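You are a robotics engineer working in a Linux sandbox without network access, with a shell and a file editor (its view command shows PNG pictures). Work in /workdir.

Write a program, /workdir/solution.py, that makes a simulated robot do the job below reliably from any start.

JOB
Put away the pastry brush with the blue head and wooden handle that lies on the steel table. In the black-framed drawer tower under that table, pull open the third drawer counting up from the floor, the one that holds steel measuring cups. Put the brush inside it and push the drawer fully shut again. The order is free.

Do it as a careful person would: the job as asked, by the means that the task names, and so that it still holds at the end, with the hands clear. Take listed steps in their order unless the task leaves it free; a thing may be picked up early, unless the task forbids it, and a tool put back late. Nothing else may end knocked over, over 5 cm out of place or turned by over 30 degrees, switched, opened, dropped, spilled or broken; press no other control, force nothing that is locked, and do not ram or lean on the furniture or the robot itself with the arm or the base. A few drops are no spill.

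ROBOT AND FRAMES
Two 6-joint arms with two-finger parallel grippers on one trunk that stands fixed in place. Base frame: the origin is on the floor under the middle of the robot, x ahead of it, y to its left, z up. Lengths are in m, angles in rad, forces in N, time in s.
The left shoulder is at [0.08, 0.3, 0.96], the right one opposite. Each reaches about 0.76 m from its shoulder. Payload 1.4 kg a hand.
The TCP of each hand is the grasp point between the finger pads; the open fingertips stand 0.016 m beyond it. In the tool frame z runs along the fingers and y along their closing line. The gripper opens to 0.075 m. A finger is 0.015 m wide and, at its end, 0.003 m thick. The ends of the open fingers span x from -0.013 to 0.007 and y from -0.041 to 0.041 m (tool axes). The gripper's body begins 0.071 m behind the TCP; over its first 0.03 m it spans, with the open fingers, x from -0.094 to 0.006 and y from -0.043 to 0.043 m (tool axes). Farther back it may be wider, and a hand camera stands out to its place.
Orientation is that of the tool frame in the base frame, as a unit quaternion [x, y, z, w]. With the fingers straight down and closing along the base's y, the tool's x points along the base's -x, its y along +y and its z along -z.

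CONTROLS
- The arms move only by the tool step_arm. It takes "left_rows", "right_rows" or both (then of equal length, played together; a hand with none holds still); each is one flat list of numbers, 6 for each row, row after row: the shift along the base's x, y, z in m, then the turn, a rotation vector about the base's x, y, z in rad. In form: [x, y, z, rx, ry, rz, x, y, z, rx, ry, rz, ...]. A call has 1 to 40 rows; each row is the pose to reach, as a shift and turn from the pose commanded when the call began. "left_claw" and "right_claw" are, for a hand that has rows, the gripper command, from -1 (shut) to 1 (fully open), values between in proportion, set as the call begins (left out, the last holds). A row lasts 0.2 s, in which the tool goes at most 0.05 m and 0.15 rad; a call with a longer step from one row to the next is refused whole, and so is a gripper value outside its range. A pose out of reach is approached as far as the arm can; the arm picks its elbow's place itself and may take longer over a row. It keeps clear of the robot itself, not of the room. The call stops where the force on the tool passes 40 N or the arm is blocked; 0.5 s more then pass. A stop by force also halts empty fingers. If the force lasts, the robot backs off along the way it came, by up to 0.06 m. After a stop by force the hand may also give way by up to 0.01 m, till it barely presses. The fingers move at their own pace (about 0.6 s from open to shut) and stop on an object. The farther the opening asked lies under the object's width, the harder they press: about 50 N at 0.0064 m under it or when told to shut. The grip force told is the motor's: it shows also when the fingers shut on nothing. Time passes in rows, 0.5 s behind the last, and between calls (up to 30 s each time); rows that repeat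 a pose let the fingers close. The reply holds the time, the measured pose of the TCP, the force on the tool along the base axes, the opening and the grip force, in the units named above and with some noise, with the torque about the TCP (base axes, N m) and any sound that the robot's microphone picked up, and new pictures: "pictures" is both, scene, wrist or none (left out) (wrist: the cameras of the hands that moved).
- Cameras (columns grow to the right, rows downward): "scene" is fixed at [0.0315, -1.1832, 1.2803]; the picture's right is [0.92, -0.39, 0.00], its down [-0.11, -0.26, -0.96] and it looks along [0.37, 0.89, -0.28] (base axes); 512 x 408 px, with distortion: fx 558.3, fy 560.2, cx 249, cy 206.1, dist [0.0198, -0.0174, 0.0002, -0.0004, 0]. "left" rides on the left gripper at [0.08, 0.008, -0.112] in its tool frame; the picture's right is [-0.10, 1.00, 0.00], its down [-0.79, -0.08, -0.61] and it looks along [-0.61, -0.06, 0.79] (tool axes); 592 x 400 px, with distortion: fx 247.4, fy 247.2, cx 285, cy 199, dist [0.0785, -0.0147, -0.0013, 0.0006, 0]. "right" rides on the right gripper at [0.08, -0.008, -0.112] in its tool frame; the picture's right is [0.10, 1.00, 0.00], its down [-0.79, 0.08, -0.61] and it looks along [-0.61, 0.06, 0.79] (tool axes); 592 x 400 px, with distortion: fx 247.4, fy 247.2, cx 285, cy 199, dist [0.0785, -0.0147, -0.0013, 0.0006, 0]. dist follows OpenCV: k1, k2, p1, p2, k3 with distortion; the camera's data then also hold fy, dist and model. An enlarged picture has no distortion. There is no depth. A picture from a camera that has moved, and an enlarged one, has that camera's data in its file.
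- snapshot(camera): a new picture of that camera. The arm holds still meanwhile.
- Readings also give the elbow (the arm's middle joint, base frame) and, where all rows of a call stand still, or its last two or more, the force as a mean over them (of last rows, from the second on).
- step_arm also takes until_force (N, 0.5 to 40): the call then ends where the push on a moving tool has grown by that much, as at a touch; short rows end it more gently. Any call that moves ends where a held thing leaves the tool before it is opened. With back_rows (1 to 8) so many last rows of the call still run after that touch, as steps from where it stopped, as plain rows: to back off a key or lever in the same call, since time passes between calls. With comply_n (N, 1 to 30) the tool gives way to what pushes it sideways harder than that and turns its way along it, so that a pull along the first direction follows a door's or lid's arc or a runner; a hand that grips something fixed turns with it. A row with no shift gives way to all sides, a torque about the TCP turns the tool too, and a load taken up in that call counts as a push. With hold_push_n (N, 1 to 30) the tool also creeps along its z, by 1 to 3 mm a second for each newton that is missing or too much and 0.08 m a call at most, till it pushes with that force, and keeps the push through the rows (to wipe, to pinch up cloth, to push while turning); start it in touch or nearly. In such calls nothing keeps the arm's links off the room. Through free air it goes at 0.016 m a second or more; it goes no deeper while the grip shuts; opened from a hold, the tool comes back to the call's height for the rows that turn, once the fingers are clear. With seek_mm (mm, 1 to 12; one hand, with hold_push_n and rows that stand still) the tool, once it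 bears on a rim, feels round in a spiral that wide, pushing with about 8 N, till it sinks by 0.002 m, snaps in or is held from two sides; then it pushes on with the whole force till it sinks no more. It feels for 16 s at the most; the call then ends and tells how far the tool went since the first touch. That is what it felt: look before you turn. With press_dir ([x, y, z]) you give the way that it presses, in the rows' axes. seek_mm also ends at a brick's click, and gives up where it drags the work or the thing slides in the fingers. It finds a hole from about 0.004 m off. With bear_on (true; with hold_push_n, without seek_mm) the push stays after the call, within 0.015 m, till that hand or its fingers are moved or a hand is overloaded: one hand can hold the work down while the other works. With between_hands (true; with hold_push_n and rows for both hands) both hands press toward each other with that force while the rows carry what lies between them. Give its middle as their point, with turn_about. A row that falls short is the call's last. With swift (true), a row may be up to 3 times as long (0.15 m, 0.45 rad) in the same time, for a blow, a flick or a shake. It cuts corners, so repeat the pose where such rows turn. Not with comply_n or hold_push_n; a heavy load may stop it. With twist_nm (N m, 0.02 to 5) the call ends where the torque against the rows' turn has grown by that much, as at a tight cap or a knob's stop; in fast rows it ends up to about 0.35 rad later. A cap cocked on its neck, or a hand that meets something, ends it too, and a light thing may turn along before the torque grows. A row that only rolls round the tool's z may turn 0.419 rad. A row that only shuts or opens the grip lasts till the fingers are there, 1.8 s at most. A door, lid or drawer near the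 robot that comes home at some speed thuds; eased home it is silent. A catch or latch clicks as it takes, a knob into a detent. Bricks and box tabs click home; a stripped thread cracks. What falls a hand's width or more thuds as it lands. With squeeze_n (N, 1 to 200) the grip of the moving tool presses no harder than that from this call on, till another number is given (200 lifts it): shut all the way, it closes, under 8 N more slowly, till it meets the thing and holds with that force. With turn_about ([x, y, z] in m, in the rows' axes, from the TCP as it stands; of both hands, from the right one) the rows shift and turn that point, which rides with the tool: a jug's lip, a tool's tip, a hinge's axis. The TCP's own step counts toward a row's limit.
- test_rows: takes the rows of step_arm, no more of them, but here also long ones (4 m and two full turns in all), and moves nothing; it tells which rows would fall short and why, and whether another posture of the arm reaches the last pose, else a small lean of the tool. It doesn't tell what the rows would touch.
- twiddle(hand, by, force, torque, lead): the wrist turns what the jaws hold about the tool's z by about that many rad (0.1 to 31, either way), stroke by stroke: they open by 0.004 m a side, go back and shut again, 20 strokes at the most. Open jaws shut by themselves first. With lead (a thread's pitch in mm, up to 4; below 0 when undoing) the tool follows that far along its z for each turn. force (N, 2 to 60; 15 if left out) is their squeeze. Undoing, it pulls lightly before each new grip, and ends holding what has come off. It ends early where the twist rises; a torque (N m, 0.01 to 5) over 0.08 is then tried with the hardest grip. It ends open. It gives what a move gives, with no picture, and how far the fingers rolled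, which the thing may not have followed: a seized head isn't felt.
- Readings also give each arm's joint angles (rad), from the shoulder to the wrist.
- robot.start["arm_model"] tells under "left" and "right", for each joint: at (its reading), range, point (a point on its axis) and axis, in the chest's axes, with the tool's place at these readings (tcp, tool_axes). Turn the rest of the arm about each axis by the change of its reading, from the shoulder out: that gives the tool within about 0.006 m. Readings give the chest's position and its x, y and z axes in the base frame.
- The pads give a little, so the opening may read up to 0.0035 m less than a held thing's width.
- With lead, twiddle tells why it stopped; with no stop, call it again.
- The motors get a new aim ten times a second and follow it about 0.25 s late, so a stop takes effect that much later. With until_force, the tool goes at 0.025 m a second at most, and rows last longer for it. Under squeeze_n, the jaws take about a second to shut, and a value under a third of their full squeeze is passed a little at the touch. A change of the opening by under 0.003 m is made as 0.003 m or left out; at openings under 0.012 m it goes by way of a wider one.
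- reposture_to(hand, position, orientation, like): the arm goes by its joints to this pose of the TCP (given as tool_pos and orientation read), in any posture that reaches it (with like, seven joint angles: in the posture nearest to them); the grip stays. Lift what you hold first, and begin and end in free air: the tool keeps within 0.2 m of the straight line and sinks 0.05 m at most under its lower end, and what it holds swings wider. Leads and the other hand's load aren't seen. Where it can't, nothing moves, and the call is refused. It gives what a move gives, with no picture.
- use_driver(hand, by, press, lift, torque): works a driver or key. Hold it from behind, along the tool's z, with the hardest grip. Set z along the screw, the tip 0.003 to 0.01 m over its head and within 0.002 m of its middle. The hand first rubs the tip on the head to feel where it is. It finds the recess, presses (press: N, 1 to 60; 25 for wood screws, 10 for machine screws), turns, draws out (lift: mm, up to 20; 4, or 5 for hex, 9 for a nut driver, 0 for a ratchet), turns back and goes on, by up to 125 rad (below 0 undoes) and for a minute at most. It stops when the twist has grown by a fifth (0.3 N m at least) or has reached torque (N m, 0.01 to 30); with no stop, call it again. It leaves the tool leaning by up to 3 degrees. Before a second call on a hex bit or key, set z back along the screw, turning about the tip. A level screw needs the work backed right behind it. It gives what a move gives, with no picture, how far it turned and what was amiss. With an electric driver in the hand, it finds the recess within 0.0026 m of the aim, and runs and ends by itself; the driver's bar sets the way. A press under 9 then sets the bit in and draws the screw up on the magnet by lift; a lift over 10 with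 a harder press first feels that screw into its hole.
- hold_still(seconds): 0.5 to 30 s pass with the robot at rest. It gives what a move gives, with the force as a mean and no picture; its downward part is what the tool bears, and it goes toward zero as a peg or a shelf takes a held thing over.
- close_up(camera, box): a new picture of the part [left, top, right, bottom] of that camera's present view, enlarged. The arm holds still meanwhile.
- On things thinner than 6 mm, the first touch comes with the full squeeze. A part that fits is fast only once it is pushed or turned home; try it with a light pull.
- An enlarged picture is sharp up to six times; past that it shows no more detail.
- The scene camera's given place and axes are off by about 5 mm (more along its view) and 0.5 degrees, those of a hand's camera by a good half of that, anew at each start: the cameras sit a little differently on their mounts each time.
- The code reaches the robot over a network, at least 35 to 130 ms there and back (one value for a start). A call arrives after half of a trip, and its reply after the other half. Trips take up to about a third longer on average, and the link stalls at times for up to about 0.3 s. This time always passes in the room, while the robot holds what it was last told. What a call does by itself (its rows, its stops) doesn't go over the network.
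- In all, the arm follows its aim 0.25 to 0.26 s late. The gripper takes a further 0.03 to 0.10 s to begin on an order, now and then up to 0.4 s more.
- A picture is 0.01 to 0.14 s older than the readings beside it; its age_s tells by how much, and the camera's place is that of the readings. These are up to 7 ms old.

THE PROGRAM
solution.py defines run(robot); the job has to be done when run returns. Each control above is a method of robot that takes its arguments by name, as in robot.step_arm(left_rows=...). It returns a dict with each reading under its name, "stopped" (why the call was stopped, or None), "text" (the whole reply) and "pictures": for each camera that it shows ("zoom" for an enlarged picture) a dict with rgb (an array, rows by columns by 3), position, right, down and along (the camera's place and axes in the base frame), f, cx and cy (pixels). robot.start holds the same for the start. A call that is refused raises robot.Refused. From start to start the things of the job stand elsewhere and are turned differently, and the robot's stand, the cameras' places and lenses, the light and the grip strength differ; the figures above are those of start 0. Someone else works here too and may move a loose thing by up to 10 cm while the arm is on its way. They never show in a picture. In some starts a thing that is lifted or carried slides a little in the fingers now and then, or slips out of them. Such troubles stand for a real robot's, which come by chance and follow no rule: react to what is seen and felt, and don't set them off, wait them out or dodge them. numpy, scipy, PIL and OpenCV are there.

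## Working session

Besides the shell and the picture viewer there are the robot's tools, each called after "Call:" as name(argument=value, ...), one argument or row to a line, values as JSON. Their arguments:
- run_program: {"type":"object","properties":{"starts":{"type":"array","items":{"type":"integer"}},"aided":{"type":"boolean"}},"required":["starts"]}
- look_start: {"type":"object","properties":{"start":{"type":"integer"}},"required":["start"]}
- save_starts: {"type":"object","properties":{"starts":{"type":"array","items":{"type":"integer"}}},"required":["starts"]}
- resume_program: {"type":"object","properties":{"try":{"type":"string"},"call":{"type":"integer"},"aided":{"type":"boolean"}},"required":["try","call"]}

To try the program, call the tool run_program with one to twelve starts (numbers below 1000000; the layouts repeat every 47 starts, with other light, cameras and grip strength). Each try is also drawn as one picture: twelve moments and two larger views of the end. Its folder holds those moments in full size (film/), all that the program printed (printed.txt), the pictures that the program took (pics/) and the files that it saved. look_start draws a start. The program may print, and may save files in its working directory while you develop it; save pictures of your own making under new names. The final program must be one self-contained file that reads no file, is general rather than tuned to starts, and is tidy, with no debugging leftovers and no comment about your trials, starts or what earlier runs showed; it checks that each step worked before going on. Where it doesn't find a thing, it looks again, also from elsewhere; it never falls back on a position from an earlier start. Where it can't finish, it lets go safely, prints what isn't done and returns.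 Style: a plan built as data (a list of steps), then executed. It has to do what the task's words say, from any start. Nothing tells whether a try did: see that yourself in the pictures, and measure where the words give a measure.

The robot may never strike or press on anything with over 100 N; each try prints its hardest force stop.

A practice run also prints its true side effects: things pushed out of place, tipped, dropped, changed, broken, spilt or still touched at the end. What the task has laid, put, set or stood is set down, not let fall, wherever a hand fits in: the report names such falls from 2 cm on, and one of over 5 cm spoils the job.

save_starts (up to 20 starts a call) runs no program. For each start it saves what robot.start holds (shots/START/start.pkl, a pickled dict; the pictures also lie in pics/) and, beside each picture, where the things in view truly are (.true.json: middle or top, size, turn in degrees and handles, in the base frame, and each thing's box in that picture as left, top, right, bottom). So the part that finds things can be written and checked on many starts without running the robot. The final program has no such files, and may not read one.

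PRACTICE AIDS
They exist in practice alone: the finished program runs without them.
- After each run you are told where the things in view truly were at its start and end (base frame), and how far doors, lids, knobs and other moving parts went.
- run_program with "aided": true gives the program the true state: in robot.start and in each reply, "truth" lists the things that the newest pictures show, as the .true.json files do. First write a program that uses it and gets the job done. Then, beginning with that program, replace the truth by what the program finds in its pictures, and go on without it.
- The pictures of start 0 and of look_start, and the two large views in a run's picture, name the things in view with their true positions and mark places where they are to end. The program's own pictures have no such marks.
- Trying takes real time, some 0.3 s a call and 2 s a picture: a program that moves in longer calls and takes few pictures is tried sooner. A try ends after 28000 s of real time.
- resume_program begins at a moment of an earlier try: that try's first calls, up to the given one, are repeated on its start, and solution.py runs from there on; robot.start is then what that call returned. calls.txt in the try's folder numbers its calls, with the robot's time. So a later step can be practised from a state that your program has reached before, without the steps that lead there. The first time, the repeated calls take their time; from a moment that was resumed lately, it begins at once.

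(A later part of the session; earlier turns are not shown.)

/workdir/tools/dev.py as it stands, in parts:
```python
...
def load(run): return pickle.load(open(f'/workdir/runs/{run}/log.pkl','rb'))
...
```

Call:
run_program(
  starts=[37,38,39,40,41,42,43,44,45,46],
)

```text
start 37: the program ran to its end; ended at 232 s after 88 calls; force stops 0; side effects: none; picture: runs/036_start37/film.png
truly, at the start (base frame, m): third tower drawer middle [0.8, 0.086, 0.541], slid to 0.0 (shut 0.0, open 0.27); pastry brush middle [0.644, -0.084, 0.906], turned 148.0 degrees; small tray middle [0.732, 0.435, 0.912], turned -93.0 degrees; mug middle [0.792, 0.376, 0.948], turned -90.0 degrees; glass jar middle [0.65, -0.38, 0.58], turned -90.0 degrees
truly, at the end (base frame, m): third tower drawer middle [0.8, 0.086, 0.541], slid to -0.0 (shut 0.0, open 0.27); pastry brush middle [0.777, 0.071, 0.524], turned 180.0 degrees; small tray middle [0.732, 0.435, 0.912], turned -93.0 degrees
truly, parts that move: third tower drawer slides from 0 (shut) to 270 (open) mm: 0 at the start, 0 to 265.5 on the way, -0 at the end; fourth tower drawer slides from 0 (shut) to 270 (open) mm: 0 at the start, 0 to 0 on the way, 0 at the end; top tower drawer slides from 0 (shut) to 270 (open) mm: 0 at the start, 0 to 0 on the way, 0 at the end; second tower drawer slides from 0 (shut) to 270 (open) mm: 0 at the start, 0 to 0 on the way, 0 at the end
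The brush is in the third drawer, and the drawer is shut.

start 38: the program ran to its end; ended at 231 s after 84 calls; force stops 0; side effects: none; picture: runs/036_start38/film.png
truly, at the start (base frame, m): third tower drawer middle [0.8, 0.086, 0.541], slid to 0.0 (shut 0.0, open 0.27); pastry brush middle [0.633, -0.144, 0.906], turned -2.0 degrees; small tray middle [0.766, 0.435, 0.912], turned -93.0 degrees; glass jar middle [0.65, -0.38, 0.58], turned -90.0 degrees; mug middle [0.826, 0.376, 0.948], turned -90.0 degrees
truly, at the end (base frame, m): third tower drawer middle [0.8, 0.086, 0.541], slid to -0.0 (shut 0.0, open 0.27)
truly, parts that move: third tower drawer slides from 0 (shut) to 270 (open) mm: 0 at the start, 0 to 265 on the way, -0 at the end; fourth tower drawer slides from 0 (shut) to 270 (open) mm: 0 at the start, 0 to 0 on the way, 0 at the end; top tower drawer slides from 0 (shut) to 270 (open) mm: 0 at the start, 0 to 0 on the way, 0 at the end; second tower drawer slides from 0 (shut) to 270 (open) mm: 0 at the start, 0 to 0 on the way, 0 at the end
The brush is in the third drawer, and the drawer is shut.

start 39: the program ran to its end; ended at 312 s after 131 calls; force stops 0; side effects: none; picture: runs/036_start39/film.png
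truly, at the start (base frame, m): third tower drawer middle [0.85, 0.036, 0.541], slid to 0.0 (shut 0.0, open 0.27); pastry brush middle [0.693, -0.02, 0.906], turned -103.0 degrees; small tray middle [0.723, 0.385, 0.912], turned -93.0 degrees; mug middle [0.783, 0.326, 0.948], turned -90.0 degrees
truly, at the end (base frame, m): third tower drawer middle [0.85, 0.036, 0.541], slid to -0.0 (shut 0.0, open 0.27); small tray middle [0.723, 0.385, 0.912], turned -93.0 degrees
truly, parts that move: third tower drawer slides from 0 (shut) to 270 (open) mm: 0 at the start, 0 to 264.5 on the way, -0 at the end; top tower drawer slides from 0 (shut) to 270 (open) mm: 0 at the start, 0 to 0 on the way, 0 at the end; fourth tower drawer slides from 0 (shut) to 270 (open) mm: 0 at the start, 0 to 0 on the way, 0 at the end; second tower drawer slides from 0 (shut) to 270 (open) mm: 0 at the start, 0 to 0 on the way, 0 at the end
The brush is in the third drawer, and the drawer is shut.

start 40: the program ran to its end; ended at 240 s after 93 calls; force stops 0; side effects: none; picture: runs/036_start40/film.png
truly, at the start (base frame, m): third tower drawer middle [0.85, 0.036, 0.541], slid to 0.0 (shut 0.0, open 0.27); pastry brush middle [0.608, -0.114, 0.906], turned -121.0 degrees; small tray middle [0.746, 0.385, 0.912], turned -93.0 degrees; mug middle [0.806, 0.326, 0.948], turned -90.0 degrees
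truly, at the end (base frame, m): third tower drawer middle [0.85, 0.036, 0.541], slid to -0.0 (shut 0.0, open 0.27); small tray middle [0.746, 0.385, 0.912], turned -93.0 degrees
truly, parts that move: third tower drawer slides from 0 (shut) to 270 (open) mm: 0 at the start, 0 to 269.7 on the way, -0 at the end; top tower drawer slides from 0 (shut) to 270 (open) mm: 0 at the start, 0 to 0 on the way, 0 at the end; fourth tower drawer slides from 0 (shut) to 270 (open) mm: 0 at the start, 0 to 0 on the way, 0 at the end; second tower drawer slides from 0 (shut) to 270 (open) mm: 0 at the start, 0 to 0 on the way, 0 at the end
The brush is in the third drawer, and the drawer is shut.

start 41: the program ran to its end; ended at 268 s after 103 calls; force stops 0; side effects: none; picture: runs/036_start41/film.png
truly, at the start (base frame, m): third tower drawer middle [0.8, -0.014, 0.541], slid to 0.0 (shut 0.0, open 0.27); pastry brush middle [0.682, -0.264, 0.906], turned 55.0 degrees; small tray middle [0.823, 0.335, 0.912], turned -93.0 degrees; glass jar middle [0.65, -0.48, 0.58], turned -90.0 degrees
truly, at the end (base frame, m): third tower drawer middle [0.8, -0.014, 0.541], slid to -0.0 (shut 0.0, open 0.27)
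truly, parts that move: third tower drawer slides from 0 (shut) to 270 (open) mm: 0 at the start, 0 to 269.4 on the way, -0 at the end; top tower drawer slides from 0 (shut) to 270 (open) mm: 0 at the start, 0 to 0 on the way, 0 at the end; fourth tower drawer slides from 0 (shut) to 270 (open) mm: 0 at the start, 0 to 0 on the way, 0 at the end; second tower drawer slides from 0 (shut) to 270 (open) mm: 0 at the start, 0 to 0 on the way, 0 at the end
The brush is in the third drawer, and the drawer is shut.

start 42: the program ran to its end; ended at 319 s after 140 calls; force stops 1, the hardest at 40 N; side effects: none; picture: runs/036_start42/film.png
truly, at the start (base frame, m): third tower drawer middle [0.9, 0.086, 0.541], slid to 0.0 (shut 0.0, open 0.27); pastry brush middle [0.726, -0.114, 0.906], turned 18.0 degrees
truly, at the end (base frame, m): third tower drawer middle [0.9, 0.086, 0.541], slid to -0.0 (shut 0.0, open 0.27)
truly, parts that move: third tower drawer slides from 0 (shut) to 270 (open) mm: 0 at the start, 0 to 268.7 on the way, -0 at the end; top tower drawer slides from 0 (shut) to 270 (open) mm: 0 at the start, 0 to 0 on the way, 0 at the end; fourth tower drawer slides from 0 (shut) to 270 (open) mm: 0 at the start, 0 to 0 on the way, 0 at the end; second tower drawer slides from 0 (shut) to 270 (open) mm: 0 at the start, 0 to 0 on the way, 0 at the end
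The brush is in the third drawer, and the drawer is shut.

start 43: the program ran to its end; ended at 310 s after 132 calls; force stops 0; side effects: none; picture: runs/036_start43/film.png
truly, at the start (base frame, m): third tower drawer middle [0.8, 0.036, 0.541], slid to 0.0 (shut 0.0, open 0.27); pastry brush middle [0.718, -0.134, 0.906], turned -126.0 degrees; small tray middle [0.707, 0.385, 0.912], turned -93.0 degrees; mug middle [0.767, 0.326, 0.948], turned -90.0 degrees; glass jar middle [0.65, -0.43, 0.58], turned -90.0 degrees
truly, at the end (base frame, m): third tower drawer middle [0.8, 0.036, 0.541], slid to -0.0 (shut 0.0, open 0.27); pastry brush middle [0.758, 0.021, 0.524], turned -177.0 degrees; small tray middle [0.707, 0.385, 0.912], turned -93.0 degrees; mug middle [0.767, 0.326, 0.948], turned -90.0 degrees
truly, parts that move: third tower drawer slides from 0 (shut) to 270 (open) mm: 0 at the start, 0 to 270 on the way, -0 at the end; fourth tower drawer slides from 0 (shut) to 270 (open) mm: 0 at the start, 0 to 0 on the way, 0 at the end; top tower drawer slides from 0 (shut) to 270 (open) mm: 0 at the start, 0 to 0 on the way, 0 at the end; second tower drawer slides from 0 (shut) to 270 (open) mm: 0 at the start, 0 to 0 on the way, 0 at the end
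The brush is in the third drawer, and the drawer is shut.

start 44: the program ran to its end; ended at 237 s after 93 calls; force stops 0; side effects: none; picture: runs/036_start44/film.png
truly, at the start (base frame, m): third tower drawer middle [0.85, 0.036, 0.541], slid to 0.0 (shut 0.0, open 0.27); pastry brush middle [0.702, -0.171, 0.906], turned -17.0 degrees; small tray middle [0.68, 0.334, 0.912], turned -93.0 degrees; mug middle [0.74, 0.275, 0.948], turned -90.0 degrees
truly, at the end (base frame, m): third tower drawer middle [0.85, 0.036, 0.541], slid to -0.0 (shut 0.0, open 0.27); small tray middle [0.68, 0.334, 0.912], turned -93.0 degrees; mug middle [0.74, 0.275, 0.948], turned -90.0 degrees
truly, parts that move: third tower drawer slides from 0 (shut) to 270 (open) mm: 0 at the start, 0 to 270 on the way, -0 at the end; top tower drawer slides from 0 (shut) to 270 (open) mm: 0 at the start, 0 to 0 on the way, 0 at the end; fourth tower drawer slides from 0 (shut) to 270 (open) mm: 0 at the start, 0 to 0 on the way, 0 at the end; second tower drawer slides from 0 (shut) to 270 (open) mm: 0 at the start, 0 to 0 on the way, 0 at the end
The brush is in the third drawer, and the drawer is shut.

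start 45: the program ran to its end; ended at 248 s after 100 calls; force stops 0; side effects: none; picture: runs/036_start45/film.png
truly, at the start (base frame, m): third tower drawer middle [0.8, 0.136, 0.541], slid to 0.0 (shut 0.0, open 0.27); pastry brush middle [0.609, -0.019, 0.906], turned -145.0 degrees; small tray middle [0.63, 0.447, 0.912], turned -93.0 degrees; mug middle [0.69, 0.388, 0.948], turned -90.0 degrees; glass jar middle [0.65, -0.33, 0.58], turned -90.0 degrees
truly, at the end (base frame, m): third tower drawer middle [0.8, 0.136, 0.541], slid to -0.0 (shut 0.0, open 0.27); pastry brush middle [0.76, 0.132, 0.524], turned -171.0 degrees; small tray middle [0.63, 0.447, 0.912], turned -93.0 degrees; mug middle [0.69, 0.388, 0.948], turned -90.0 degrees
truly, parts that move: third tower drawer slides from 0 (shut) to 270 (open) mm: 0 at the start, 0 to 266.7 on the way, -0 at the end; fourth tower drawer slides from 0 (shut) to 270 (open) mm: 0 at the start, 0 to 0 on the way, 0 at the end; top tower drawer slides from 0 (shut) to 270 (open) mm: 0 at the start, 0 to 0 on the way, 0 at the end; second tower drawer slides from 0 (shut) to 270 (open) mm: 0 at the start, 0 to 0 on the way, 0 at the end
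The brush is in the third drawer, and the drawer is shut.

start 46: the program ran to its end; ended at 238 s after 88 calls; force stops 0; side effects: none; picture: runs/036_start46/film.png
truly, at the start (base frame, m): third tower drawer middle [0.8, 0.086, 0.541], slid to 0.0 (shut 0.0, open 0.27); pastry brush middle [0.57, 0.022, 0.906], turned -54.0 degrees; small tray middle [0.755, 0.435, 0.912], turned -93.0 degrees; glass jar middle [0.65, -0.38, 0.58], turned -90.0 degrees
truly, at the end (base frame, m): third tower drawer middle [0.8, 0.086, 0.541], slid to -0.0 (shut 0.0, open 0.27); small tray middle [0.755, 0.435, 0.912], turned -93.0 degrees
truly, parts that move: third tower drawer slides from 0 (shut) to 270 (open) mm: 0 at the start, 0 to 266.3 on the way, -0 at the end; fourth tower drawer slides from 0 (shut) to 270 (open) mm: 0 at the start, 0 to 0 on the way, 0 at the end; top tower drawer slides from 0 (shut) to 270 (open) mm: 0 at the start, 0 to 0 on the way, 0 at the end; second tower drawer slides from 0 (shut) to 270 (open) mm: 0 at the start, 0 to 0 on the way, 0 at the end
The brush is in the third drawer, and the drawer is shut.
```

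```bash
cd /workdir; ls runs/036_start38/pics | grep png | tr '\n' ' '; ls runs/036_start38/film; tail -32 runs/036_start38/calls.txt | cut -c1-150; grep -n -i "force\|stop" runs/036_start42/calls.txt | cut -c1-260 | head
```

```text
000_left.png 000_right.png 000_scene.png 001_left.png 003_right.png 009_left.png 012_left.png 018_right.png 021_right.png 027_left.png 046_left.png 052_right.png 056_right.png 059_right.png 071_right.png 085_left.png 107_left.png 00_0s.png
01_11s.png
02_32s.png
03_46s.png
04_60s.png
05_83s.png
06_109s.png
07_130s.png
08_159s.png
09_180s.png
10_217s.png
11_231s.png
53 152.6 s step_arm
54 154.6 s step_arm
55 156.2 s step_arm
56 159.2 s step_arm
57 160.8 s step_arm
58 164.5 s step_arm
59 165.7 s step_arm
60 169.4 s step_arm
61 175.8 s step_arm
62 177.0 s step_arm
63 180.3 s step_arm
64 181.1 s step_arm
65 184.7 s step_arm
66 188.7 s step_arm
67 194.7 s step_arm
68 196.8 s step_arm
69 198.6 s step_arm
70 200.6 s step_arm
71 202.3 s step_arm
72 203.9 s step_arm
73 205.5 s step_arm
74 207.0 s step_arm
75 208.6 s step_arm
76 210.6 s step_arm
77 212.3 s step_arm
78 213.9 s step_arm
79 215.9 s step_arm
80 217.1 s step_arm
81 219.4 s step_arm
82 221.2 s step_arm
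83 222.0 s step_arm
84 230.8 s step_arm
```

View /workdir/runs/036_start42/film.png

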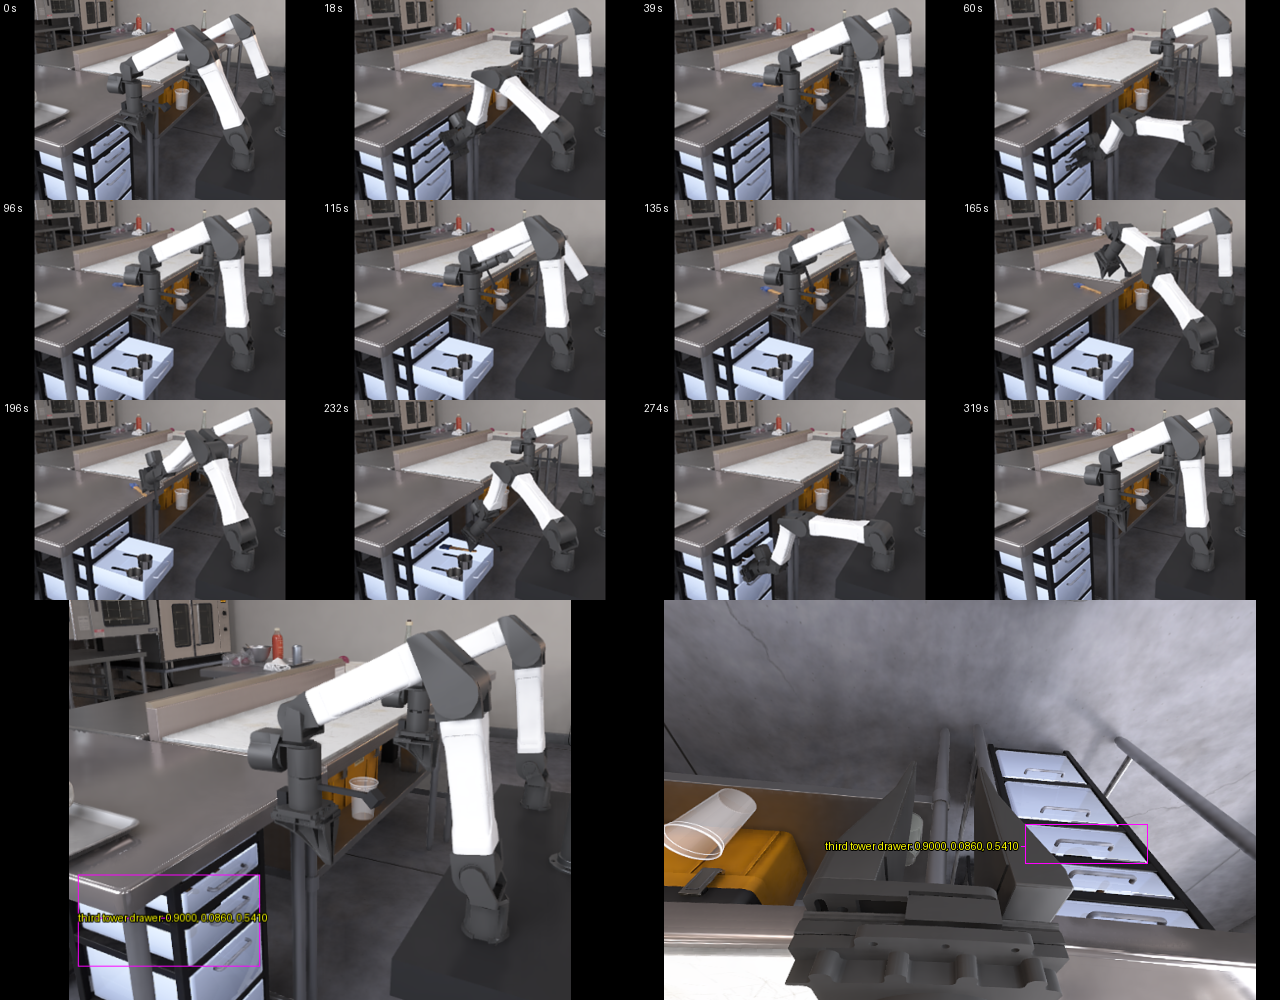

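```bash
cd /workdir; cat > tools/t_final.py <<'E'
import glob,sys,json,cv2,numpy as np
ims=[]
for r in [r for p in sys.argv[1:] for r in sorted(glob.glob(f'/workdir/runs/{p}_*'))]:
    P=sorted(glob.glob(r+'/pics/*.png'))
    best=None
    for p in P[-4:]:
        j=json.load(open(p[:-4]+'.json'))
        pos=j.get('position') or j.get('pos')
        if best is None or pos[2]>0.78: best=p
    im=cv2.imread(best)[:300,96:496]
    cv2.putText(im,r.split('start')[1]+' '+best.split('/')[-1][:-4],(5,20),0,0.6,(0,255,255),2)
    ims.append(im)
while len(ims)%4: ims.append(0*ims[0])
cv2.imwrite('/workdir/view/final_inside.png',np.vstack([np.hstack(ims[k:k+4]) for k in range(0,len(ims),4)]))
E
cat runs/036_start38/pics/085_left.json | head -c 400; python tools/t_final.py 035 036
```

```text
{"position": [0.2477, 0.1891, 0.8269], "right": [0.2498, 0.9531, -0.1714], "down": [0.5243, 0.0157, 0.8515], "along": [0.8141, -0.3025, -0.4957], "f": 247.4, "cx": 285.0, "cy": 199.0, "fy": 247.2, "dist": [0.0785, -0.0147, -0.0013, 0.0006, 0], "model": "radial", "age_s": 0.113}
```

View /workdir/view/final_inside.png

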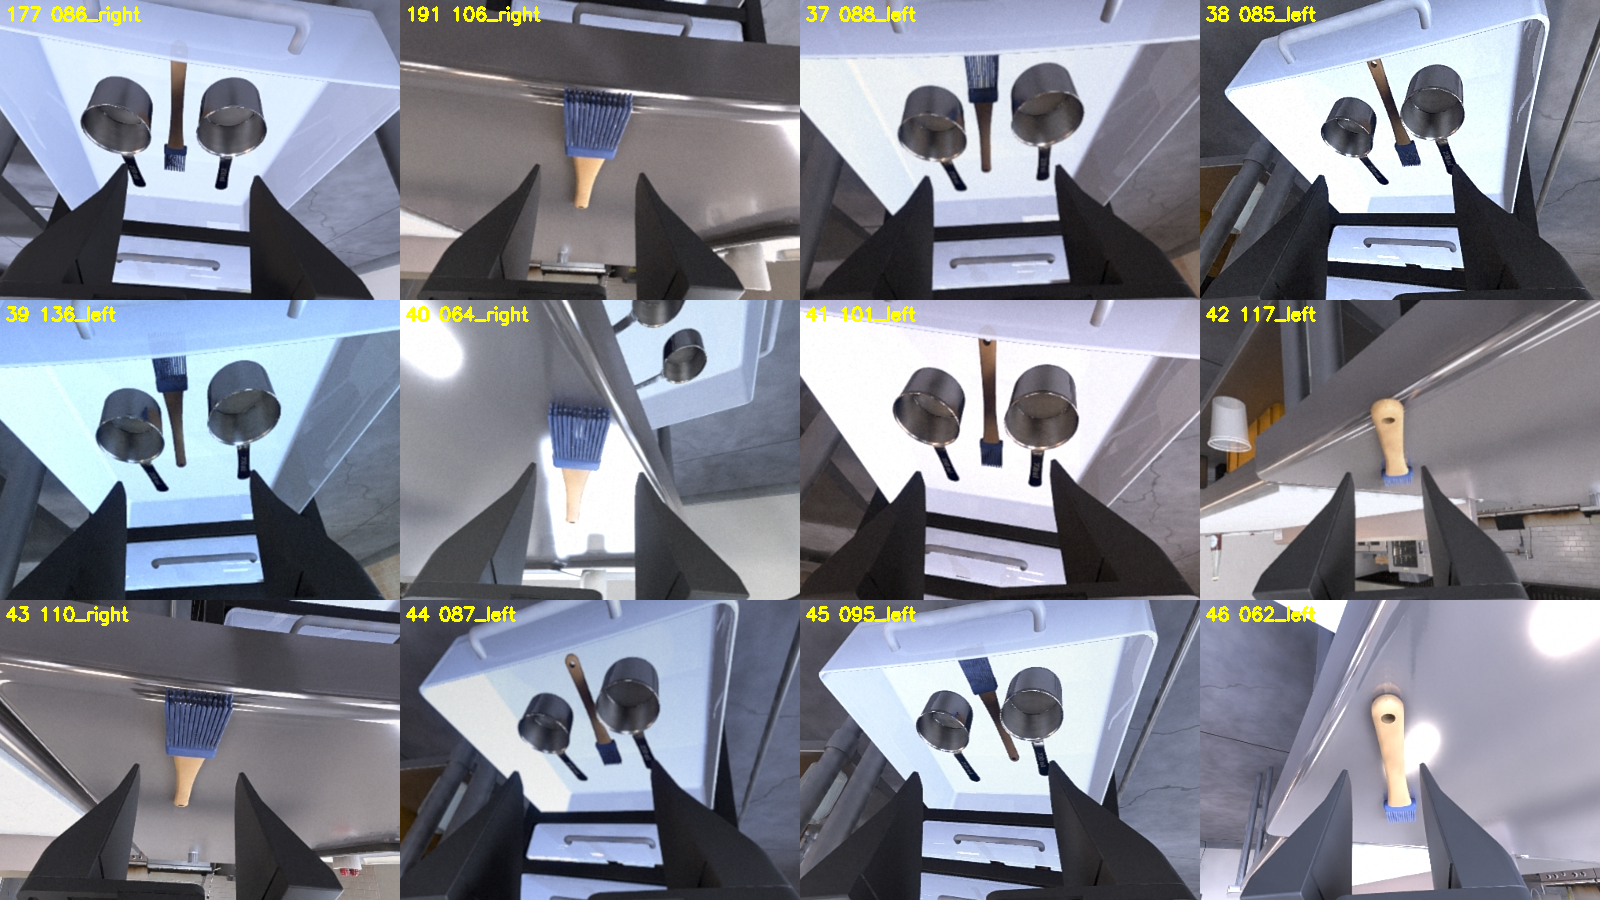

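```bash
cd /workdir; python - <<'E'
import glob,cv2,numpy as np
cols=[]
for r in ['035_start191','036_start40','036_start42','036_start43','036_start46']:
    col=[]
    for p in sorted(glob.glob(f'runs/{r}/pics/*.png'))[-3:]:
        im=cv2.resize(cv2.imread(p)[:330,76:516],(320,240))
        cv2.putText(im,r.split('start')[1]+' '+p.split('/')[-1][:-4],(5,20),0,0.6,(0,255,255),2); col.append(im)
    cols.append(np.vstack(col))
cv2.imwrite('view/final_inside2.png',np.hstack(cols))
E
cat runs/035_*/printed.txt runs/036_*/printed.txt | sort | uniq -c; md5sum solution.py runs/036_start46/solution.py
```

```text
     12 The brush is in the third drawer, and the drawer is shut.
eda1ca500af90f04bc2fb7733fa002f6  solution.py
eda1ca500af90f04bc2fb7733fa002f6  runs/036_start46/solution.py
```

View /workdir/view/final_inside2.png

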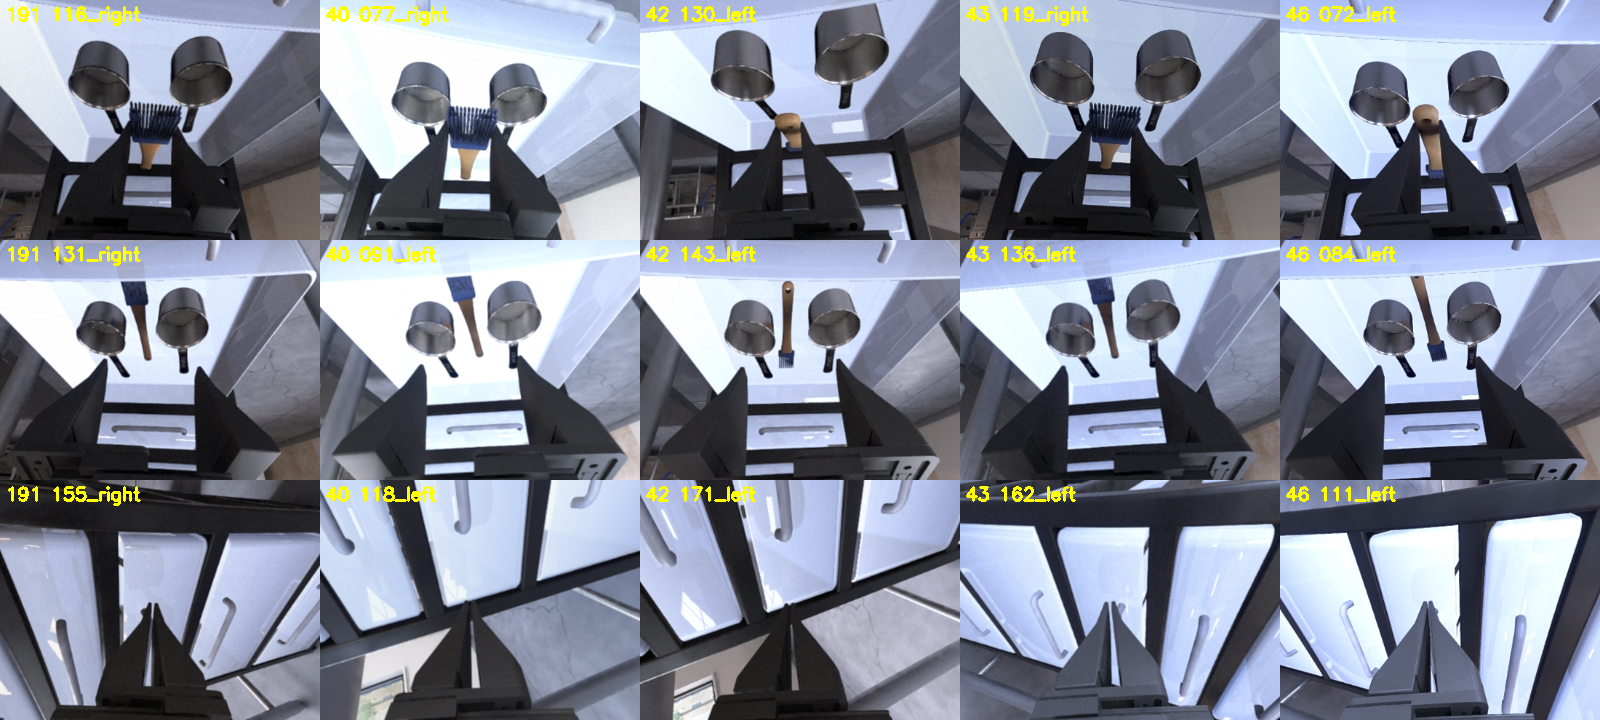

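Call:
run_program(
  starts=[470,471,472,474,475,476,477,478,479,480,481,482],
)

```text
start 470: the program ran to its end; ended at 239 s after 85 calls; force stops 0; side effects: none; picture: runs/037_start470/film.png
truly, at the start (base frame, m): third tower drawer middle [0.8, 0.086, 0.541], slid to 0.0 (shut 0.0, open 0.27); pastry brush middle [0.577, -0.137, 0.906], turned 14.0 degrees; small tray middle [0.681, 0.435, 0.912], turned -93.0 degrees; mug middle [0.741, 0.376, 0.948], turned -90.0 degrees; glass jar middle [0.65, -0.38, 0.58], turned -90.0 degrees
truly, at the end (base frame, m): third tower drawer middle [0.8, 0.086, 0.541], slid to -0.0 (shut 0.0, open 0.27); small tray middle [0.681, 0.435, 0.912], turned -93.0 degrees; mug middle [0.741, 0.376, 0.948], turned -90.0 degrees
truly, parts that move: third tower drawer slides from 0 (shut) to 270 (open) mm: 0 at the start, 0 to 268.1 on the way, -0 at the end; fourth tower drawer slides from 0 (shut) to 270 (open) mm: 0 at the start, 0 to 0 on the way, 0 at the end; top tower drawer slides from 0 (shut) to 270 (open) mm: 0 at the start, 0 to 0 on the way, 0 at the end; second tower drawer slides from 0 (shut) to 270 (open) mm: 0 at the start, 0 to 0 on the way, 0 at the end
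The brush is in the third drawer, and the drawer is shut.

start 471: the program ran to its end; ended at 254 s after 97 calls; force stops 0; side effects: none; picture: runs/037_start471/film.png
truly, at the start (base frame, m): third tower drawer middle [0.85, 0.036, 0.541], slid to 0.0 (shut 0.0, open 0.27); pastry brush middle [0.649, -0.201, 0.906], turned -23.0 degrees; small tray middle [0.68, 0.301, 0.912], turned -93.0 degrees; mug middle [0.74, 0.242, 0.948], turned -90.0 degrees
truly, at the end (base frame, m): third tower drawer middle [0.85, 0.036, 0.541], slid to -0.0 (shut 0.0, open 0.27); small tray middle [0.68, 0.301, 0.912], turned -93.0 degrees; mug middle [0.74, 0.242, 0.948], turned -90.0 degrees
truly, parts that move: third tower drawer slides from 0 (shut) to 270 (open) mm: 0 at the start, 0 to 269 on the way, -0 at the end; top tower drawer slides from 0 (shut) to 270 (open) mm: 0 at the start, 0 to 0 on the way, 0 at the end; fourth tower drawer slides from 0 (shut) to 270 (open) mm: 0 at the start, 0 to 0 on the way, 0 at the end; second tower drawer slides from 0 (shut) to 270 (open) mm: 0 at the start, 0 to 0 on the way, 0 at the end
The brush is in the third drawer, and the drawer is shut.

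start 472: the program ran to its end; ended at 234 s after 83 calls; force stops 0; side effects: none; picture: runs/037_start472/film.png
truly, at the start (base frame, m): third tower drawer middle [0.8, -0.014, 0.541], slid to 0.0 (shut 0.0, open 0.27); pastry brush middle [0.699, -0.191, 0.906], turned 15.0 degrees; small tray middle [0.73, 0.335, 0.912], turned -93.0 degrees; mug middle [0.79, 0.276, 0.948], turned -90.0 degrees; glass jar middle [0.65, -0.48, 0.58], turned -90.0 degrees
truly, at the end (base frame, m): third tower drawer middle [0.8, -0.014, 0.541], slid to -0.0 (shut 0.0, open 0.27); pastry brush middle [0.768, -0.025, 0.524], turned 1.0 degrees; small tray middle [0.73, 0.335, 0.912], turned -93.0 degrees
truly, parts that move: third tower drawer slides from 0 (shut) to 270 (open) mm: 0 at the start, 0 to 264.4 on the way, -0 at the end; fourth tower drawer slides from 0 (shut) to 270 (open) mm: 0 at the start, 0 to 0 on the way, 0 at the end; top tower drawer slides from 0 (shut) to 270 (open) mm: 0 at the start, 0 to 0 on the way, 0 at the end; second tower drawer slides from 0 (shut) to 270 (open) mm: 0 at the start, 0 to 0 on the way, 0 at the end
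The brush is in the third drawer, and the drawer is shut.

start 474: the program ran to its end; ended at 275 s after 109 calls; force stops 0; side effects: none; picture: runs/037_start474/film.png
truly, at the start (base frame, m): third tower drawer middle [0.85, 0.036, 0.541], slid to 0.0 (shut 0.0, open 0.27); pastry brush middle [0.696, -0.192, 0.906], turned -46.0 degrees; small tray middle [0.804, 0.385, 0.912], turned -93.0 degrees
truly, at the end (base frame, m): third tower drawer middle [0.85, 0.036, 0.541], slid to -0.0 (shut 0.0, open 0.27)
truly, parts that move: third tower drawer slides from 0 (shut) to 270 (open) mm: 0 at the start, 0 to 263.6 on the way, -0 at the end; top tower drawer slides from 0 (shut) to 270 (open) mm: 0 at the start, 0 to 0 on the way, 0 at the end; fourth tower drawer slides from 0 (shut) to 270 (open) mm: 0 at the start, 0 to 0 on the way, 0 at the end; second tower drawer slides from 0 (shut) to 270 (open) mm: 0 at the start, 0 to 0 on the way, 0 at the end
The brush is in the third drawer, and the drawer is shut.

start 475: the program ran to its end; ended at 293 s after 118 calls; force stops 0; side effects: none; picture: runs/037_start475/film.png
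truly, at the start (base frame, m): third tower drawer middle [0.8, 0.036, 0.541], slid to 0.0 (shut 0.0, open 0.27); pastry brush middle [0.693, -0.152, 0.906], turned -180.0 degrees; small tray middle [0.72, 0.385, 0.912], turned -93.0 degrees; mug middle [0.78, 0.326, 0.948], turned -90.0 degrees; glass jar middle [0.65, -0.43, 0.58], turned -90.0 degrees
truly, at the end (base frame, m): third tower drawer middle [0.8, 0.036, 0.541], slid to -0.0 (shut 0.0, open 0.27); pastry brush middle [0.772, 0.023, 0.524], turned -177.0 degrees; small tray middle [0.72, 0.385, 0.912], turned -93.0 degrees
truly, parts that move: third tower drawer slides from 0 (shut) to 270 (open) mm: 0 at the start, 0 to 265.1 on the way, -0 at the end; top tower drawer slides from 0 (shut) to 270 (open) mm: 0 at the start, 0 to 0 on the way, 0 at the end; fourth tower drawer slides from 0 (shut) to 270 (open) mm: 0 at the start, 0 to 0 on the way, 0 at the end; second tower drawer slides from 0 (shut) to 270 (open) mm: 0 at the start, 0 to 0 on the way, 0 at the end
The brush is in the third drawer, and the drawer is shut.

start 476: the program ran to its end; ended at 250 s after 92 calls; force stops 0; side effects: none; picture: runs/037_start476/film.png
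truly, at the start (base frame, m): third tower drawer middle [0.8, 0.036, 0.541], slid to 0.0 (shut 0.0, open 0.27); pastry brush middle [0.575, -0.174, 0.906], turned -101.0 degrees; small tray middle [0.63, 0.331, 0.912], turned -93.0 degrees; mug middle [0.69, 0.272, 0.948], turned -90.0 degrees; glass jar middle [0.65, -0.43, 0.58], turned -90.0 degrees
truly, at the end (base frame, m): third tower drawer middle [0.8, 0.036, 0.541], slid to -0.0 (shut 0.0, open 0.27); pastry brush middle [0.762, 0.023, 0.524], turned -180.0 degrees; small tray middle [0.63, 0.331, 0.912], turned -93.0 degrees; mug middle [0.69, 0.272, 0.948], turned -90.0 degrees
truly, parts that move: third tower drawer slides from 0 (shut) to 270 (open) mm: 0 at the start, 0 to 263.5 on the way, -0 at the end; fourth tower drawer slides from 0 (shut) to 270 (open) mm: 0 at the start, 0 to 0 on the way, 0 at the end; top tower drawer slides from 0 (shut) to 270 (open) mm: 0 at the start, 0 to 0 on the way, 0 at the end; second tower drawer slides from 0 (shut) to 270 (open) mm: 0 at the start, 0 to 0 on the way, 0 at the end
The brush is in the third drawer, and the drawer is shut.

start 477: the program ran to its end; ended at 312 s after 127 calls; force stops 0; side effects: none; picture: runs/037_start477/film.png
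truly, at the start (base frame, m): third tower drawer middle [0.8, 0.086, 0.541], slid to 0.0 (shut 0.0, open 0.27); pastry brush middle [0.736, 0.021, 0.906], turned 111.0 degrees; glass jar middle [0.65, -0.38, 0.58], turned -90.0 degrees; small tray middle [0.811, 0.435, 0.912], turned -93.0 degrees
truly, at the end (base frame, m): third tower drawer middle [0.8, 0.086, 0.541], slid to -0.0 (shut 0.0, open 0.27)
truly, parts that move: third tower drawer slides from 0 (shut) to 270 (open) mm: 0 at the start, 0 to 270 on the way, -0 at the end; fourth tower drawer slides from 0 (shut) to 270 (open) mm: 0 at the start, 0 to 0 on the way, 0 at the end; top tower drawer slides from 0 (shut) to 270 (open) mm: 0 at the start, 0 to 0 on the way, 0 at the end; second tower drawer slides from 0 (shut) to 270 (open) mm: 0 at the start, 0 to 0 on the way, 0 at the end
The brush is in the third drawer, and the drawer is shut.

start 478: the program ran to its end; ended at 249 s after 91 calls; force stops 0; side effects: none; picture: runs/037_start478/film.png
truly, at the start (base frame, m): third tower drawer middle [0.85, 0.036, 0.541], slid to 0.0 (shut 0.0, open 0.27); pastry brush middle [0.677, -0.162, 0.906], turned -169.0 degrees; small tray middle [0.68, 0.315, 0.912], turned -93.0 degrees; mug middle [0.74, 0.256, 0.948], turned -90.0 degrees
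truly, at the end (base frame, m): third tower drawer middle [0.85, 0.036, 0.541], slid to -0.0 (shut 0.0, open 0.27); small tray middle [0.68, 0.315, 0.912], turned -93.0 degrees; mug middle [0.74, 0.256, 0.948], turned -90.0 degrees
truly, parts that move: third tower drawer slides from 0 (shut) to 270 (open) mm: 0 at the start, 0 to 261.5 on the way, -0 at the end; top tower drawer slides from 0 (shut) to 270 (open) mm: 0 at the start, 0 to 0 on the way, 0 at the end; fourth tower drawer slides from 0 (shut) to 270 (open) mm: 0 at the start, 0 to 0 on the way, 0 at the end; second tower drawer slides from 0 (shut) to 270 (open) mm: 0 at the start, 0 to 0 on the way, 0 at the end
The brush is in the third drawer, and the drawer is shut.

start 479: the program ran to its end; ended at 246 s after 94 calls; force stops 0; side effects: none; picture: runs/037_start479/film.png
truly, at the start (base frame, m): third tower drawer middle [0.85, 0.036, 0.541], slid to 0.0 (shut 0.0, open 0.27); pastry brush middle [0.65, -0.108, 0.906], turned -125.0 degrees; small tray middle [0.734, 0.385, 0.912], turned -93.0 degrees
truly, at the end (base frame, m): third tower drawer middle [0.85, 0.036, 0.541], slid to -0.0 (shut 0.0, open 0.27); small tray middle [0.734, 0.385, 0.912], turned -93.0 degrees
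truly, parts that move: third tower drawer slides from 0 (shut) to 270 (open) mm: 0 at the start, 0 to 269 on the way, -0 at the end; top tower drawer slides from 0 (shut) to 270 (open) mm: 0 at the start, 0 to 0 on the way, 0 at the end; fourth tower drawer slides from 0 (shut) to 270 (open) mm: 0 at the start, 0 to 0 on the way, 0 at the end; second tower drawer slides from 0 (shut) to 270 (open) mm: 0 at the start, 0 to 0 on the way, 0 at the end
The brush is in the third drawer, and the drawer is shut.

start 480: the program ran to its end; ended at 236 s after 88 calls; force stops 0; side effects: none; picture: runs/037_start480/film.png
truly, at the start (base frame, m): third tower drawer middle [0.85, 0.036, 0.541], slid to 0.0 (shut 0.0, open 0.27); pastry brush middle [0.668, -0.154, 0.906], turned 29.0 degrees; small tray middle [0.759, 0.385, 0.912], turned -93.0 degrees; mug middle [0.819, 0.326, 0.948], turned -90.0 degrees
truly, at the end (base frame, m): third tower drawer middle [0.85, 0.036, 0.541], slid to -0.0 (shut 0.0, open 0.27); small tray middle [0.759, 0.385, 0.912], turned -93.0 degrees
truly, parts that move: third tower drawer slides from 0 (shut) to 270 (open) mm: 0 at the start, 0 to 269.3 on the way, -0 at the end; top tower drawer slides from 0 (shut) to 270 (open) mm: 0 at the start, 0 to 0 on the way, 0 at the end; fourth tower drawer slides from 0 (shut) to 270 (open) mm: 0 at the start, 0 to 0 on the way, 0 at the end; second tower drawer slides from 0 (shut) to 270 (open) mm: 0 at the start, 0 to 0 on the way, 0 at the end
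The brush is in the third drawer, and the drawer is shut.

start 481: the program ran to its end; ended at 229 s after 87 calls; force stops 0; side effects: none; picture: runs/037_start481/film.png
truly, at the start (base frame, m): third tower drawer middle [0.8, 0.036, 0.541], slid to 0.0 (shut 0.0, open 0.27); pastry brush middle [0.588, -0.089, 0.906], turned 133.0 degrees; small tray middle [0.79, 0.385, 0.912], turned -93.0 degrees; glass jar middle [0.65, -0.43, 0.58], turned -90.0 degrees
truly, at the end (base frame, m): third tower drawer middle [0.8, 0.036, 0.541], slid to -0.0 (shut 0.0, open 0.27); pastry brush middle [0.769, 0.026, 0.524], turned -173.0 degrees
truly, parts that move: third tower drawer slides from 0 (shut) to 270 (open) mm: 0 at the start, 0 to 266 on the way, -0 at the end; fourth tower drawer slides from 0 (shut) to 270 (open) mm: 0 at the start, 0 to 0 on the way, 0 at the end; top tower drawer slides from 0 (shut) to 270 (open) mm: 0 at the start, 0 to 0 on the way, 0 at the end; second tower drawer slides from 0 (shut) to 270 (open) mm: 0 at the start, 0 to 0 on the way, 0 at the end
The brush is in the third drawer, and the drawer is shut.

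start 482: the program ran to its end; ended at 256 s after 90 calls; force stops 0; side effects: none; picture: runs/037_start482/film.png
truly, at the start (base frame, m): third tower drawer middle [0.8, 0.136, 0.541], slid to 0.0 (shut 0.0, open 0.27); pastry brush middle [0.652, 0.09, 0.906], turned 180.0 degrees; small tray middle [0.684, 0.485, 0.912], turned -93.0 degrees; mug middle [0.744, 0.426, 0.948], turned -90.0 degrees; glass jar middle [0.65, -0.33, 0.58], turned -90.0 degrees
truly, at the end (base frame, m): third tower drawer middle [0.8, 0.136, 0.541], slid to -0.0 (shut 0.0, open 0.27); pastry brush middle [0.76, 0.119, 0.524], turned -178.0 degrees; small tray middle [0.684, 0.485, 0.912], turned -93.0 degrees; mug middle [0.744, 0.426, 0.948], turned -90.0 degrees
truly, parts that move: third tower drawer slides from 0 (shut) to 270 (open) mm: 0 at the start, 0 to 269.2 on the way, -0 at the end; fourth tower drawer slides from 0 (shut) to 270 (open) mm: 0 at the start, 0 to 0 on the way, 0 at the end; top tower drawer slides from 0 (shut) to 270 (open) mm: 0 at the start, 0 to 0 on the way, 0 at the end; second tower drawer slides from 0 (shut) to 270 (open) mm: 0 at the start, 0 to 0 on the way, 0 at the end
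The brush is in the third drawer, and the drawer is shut.
```

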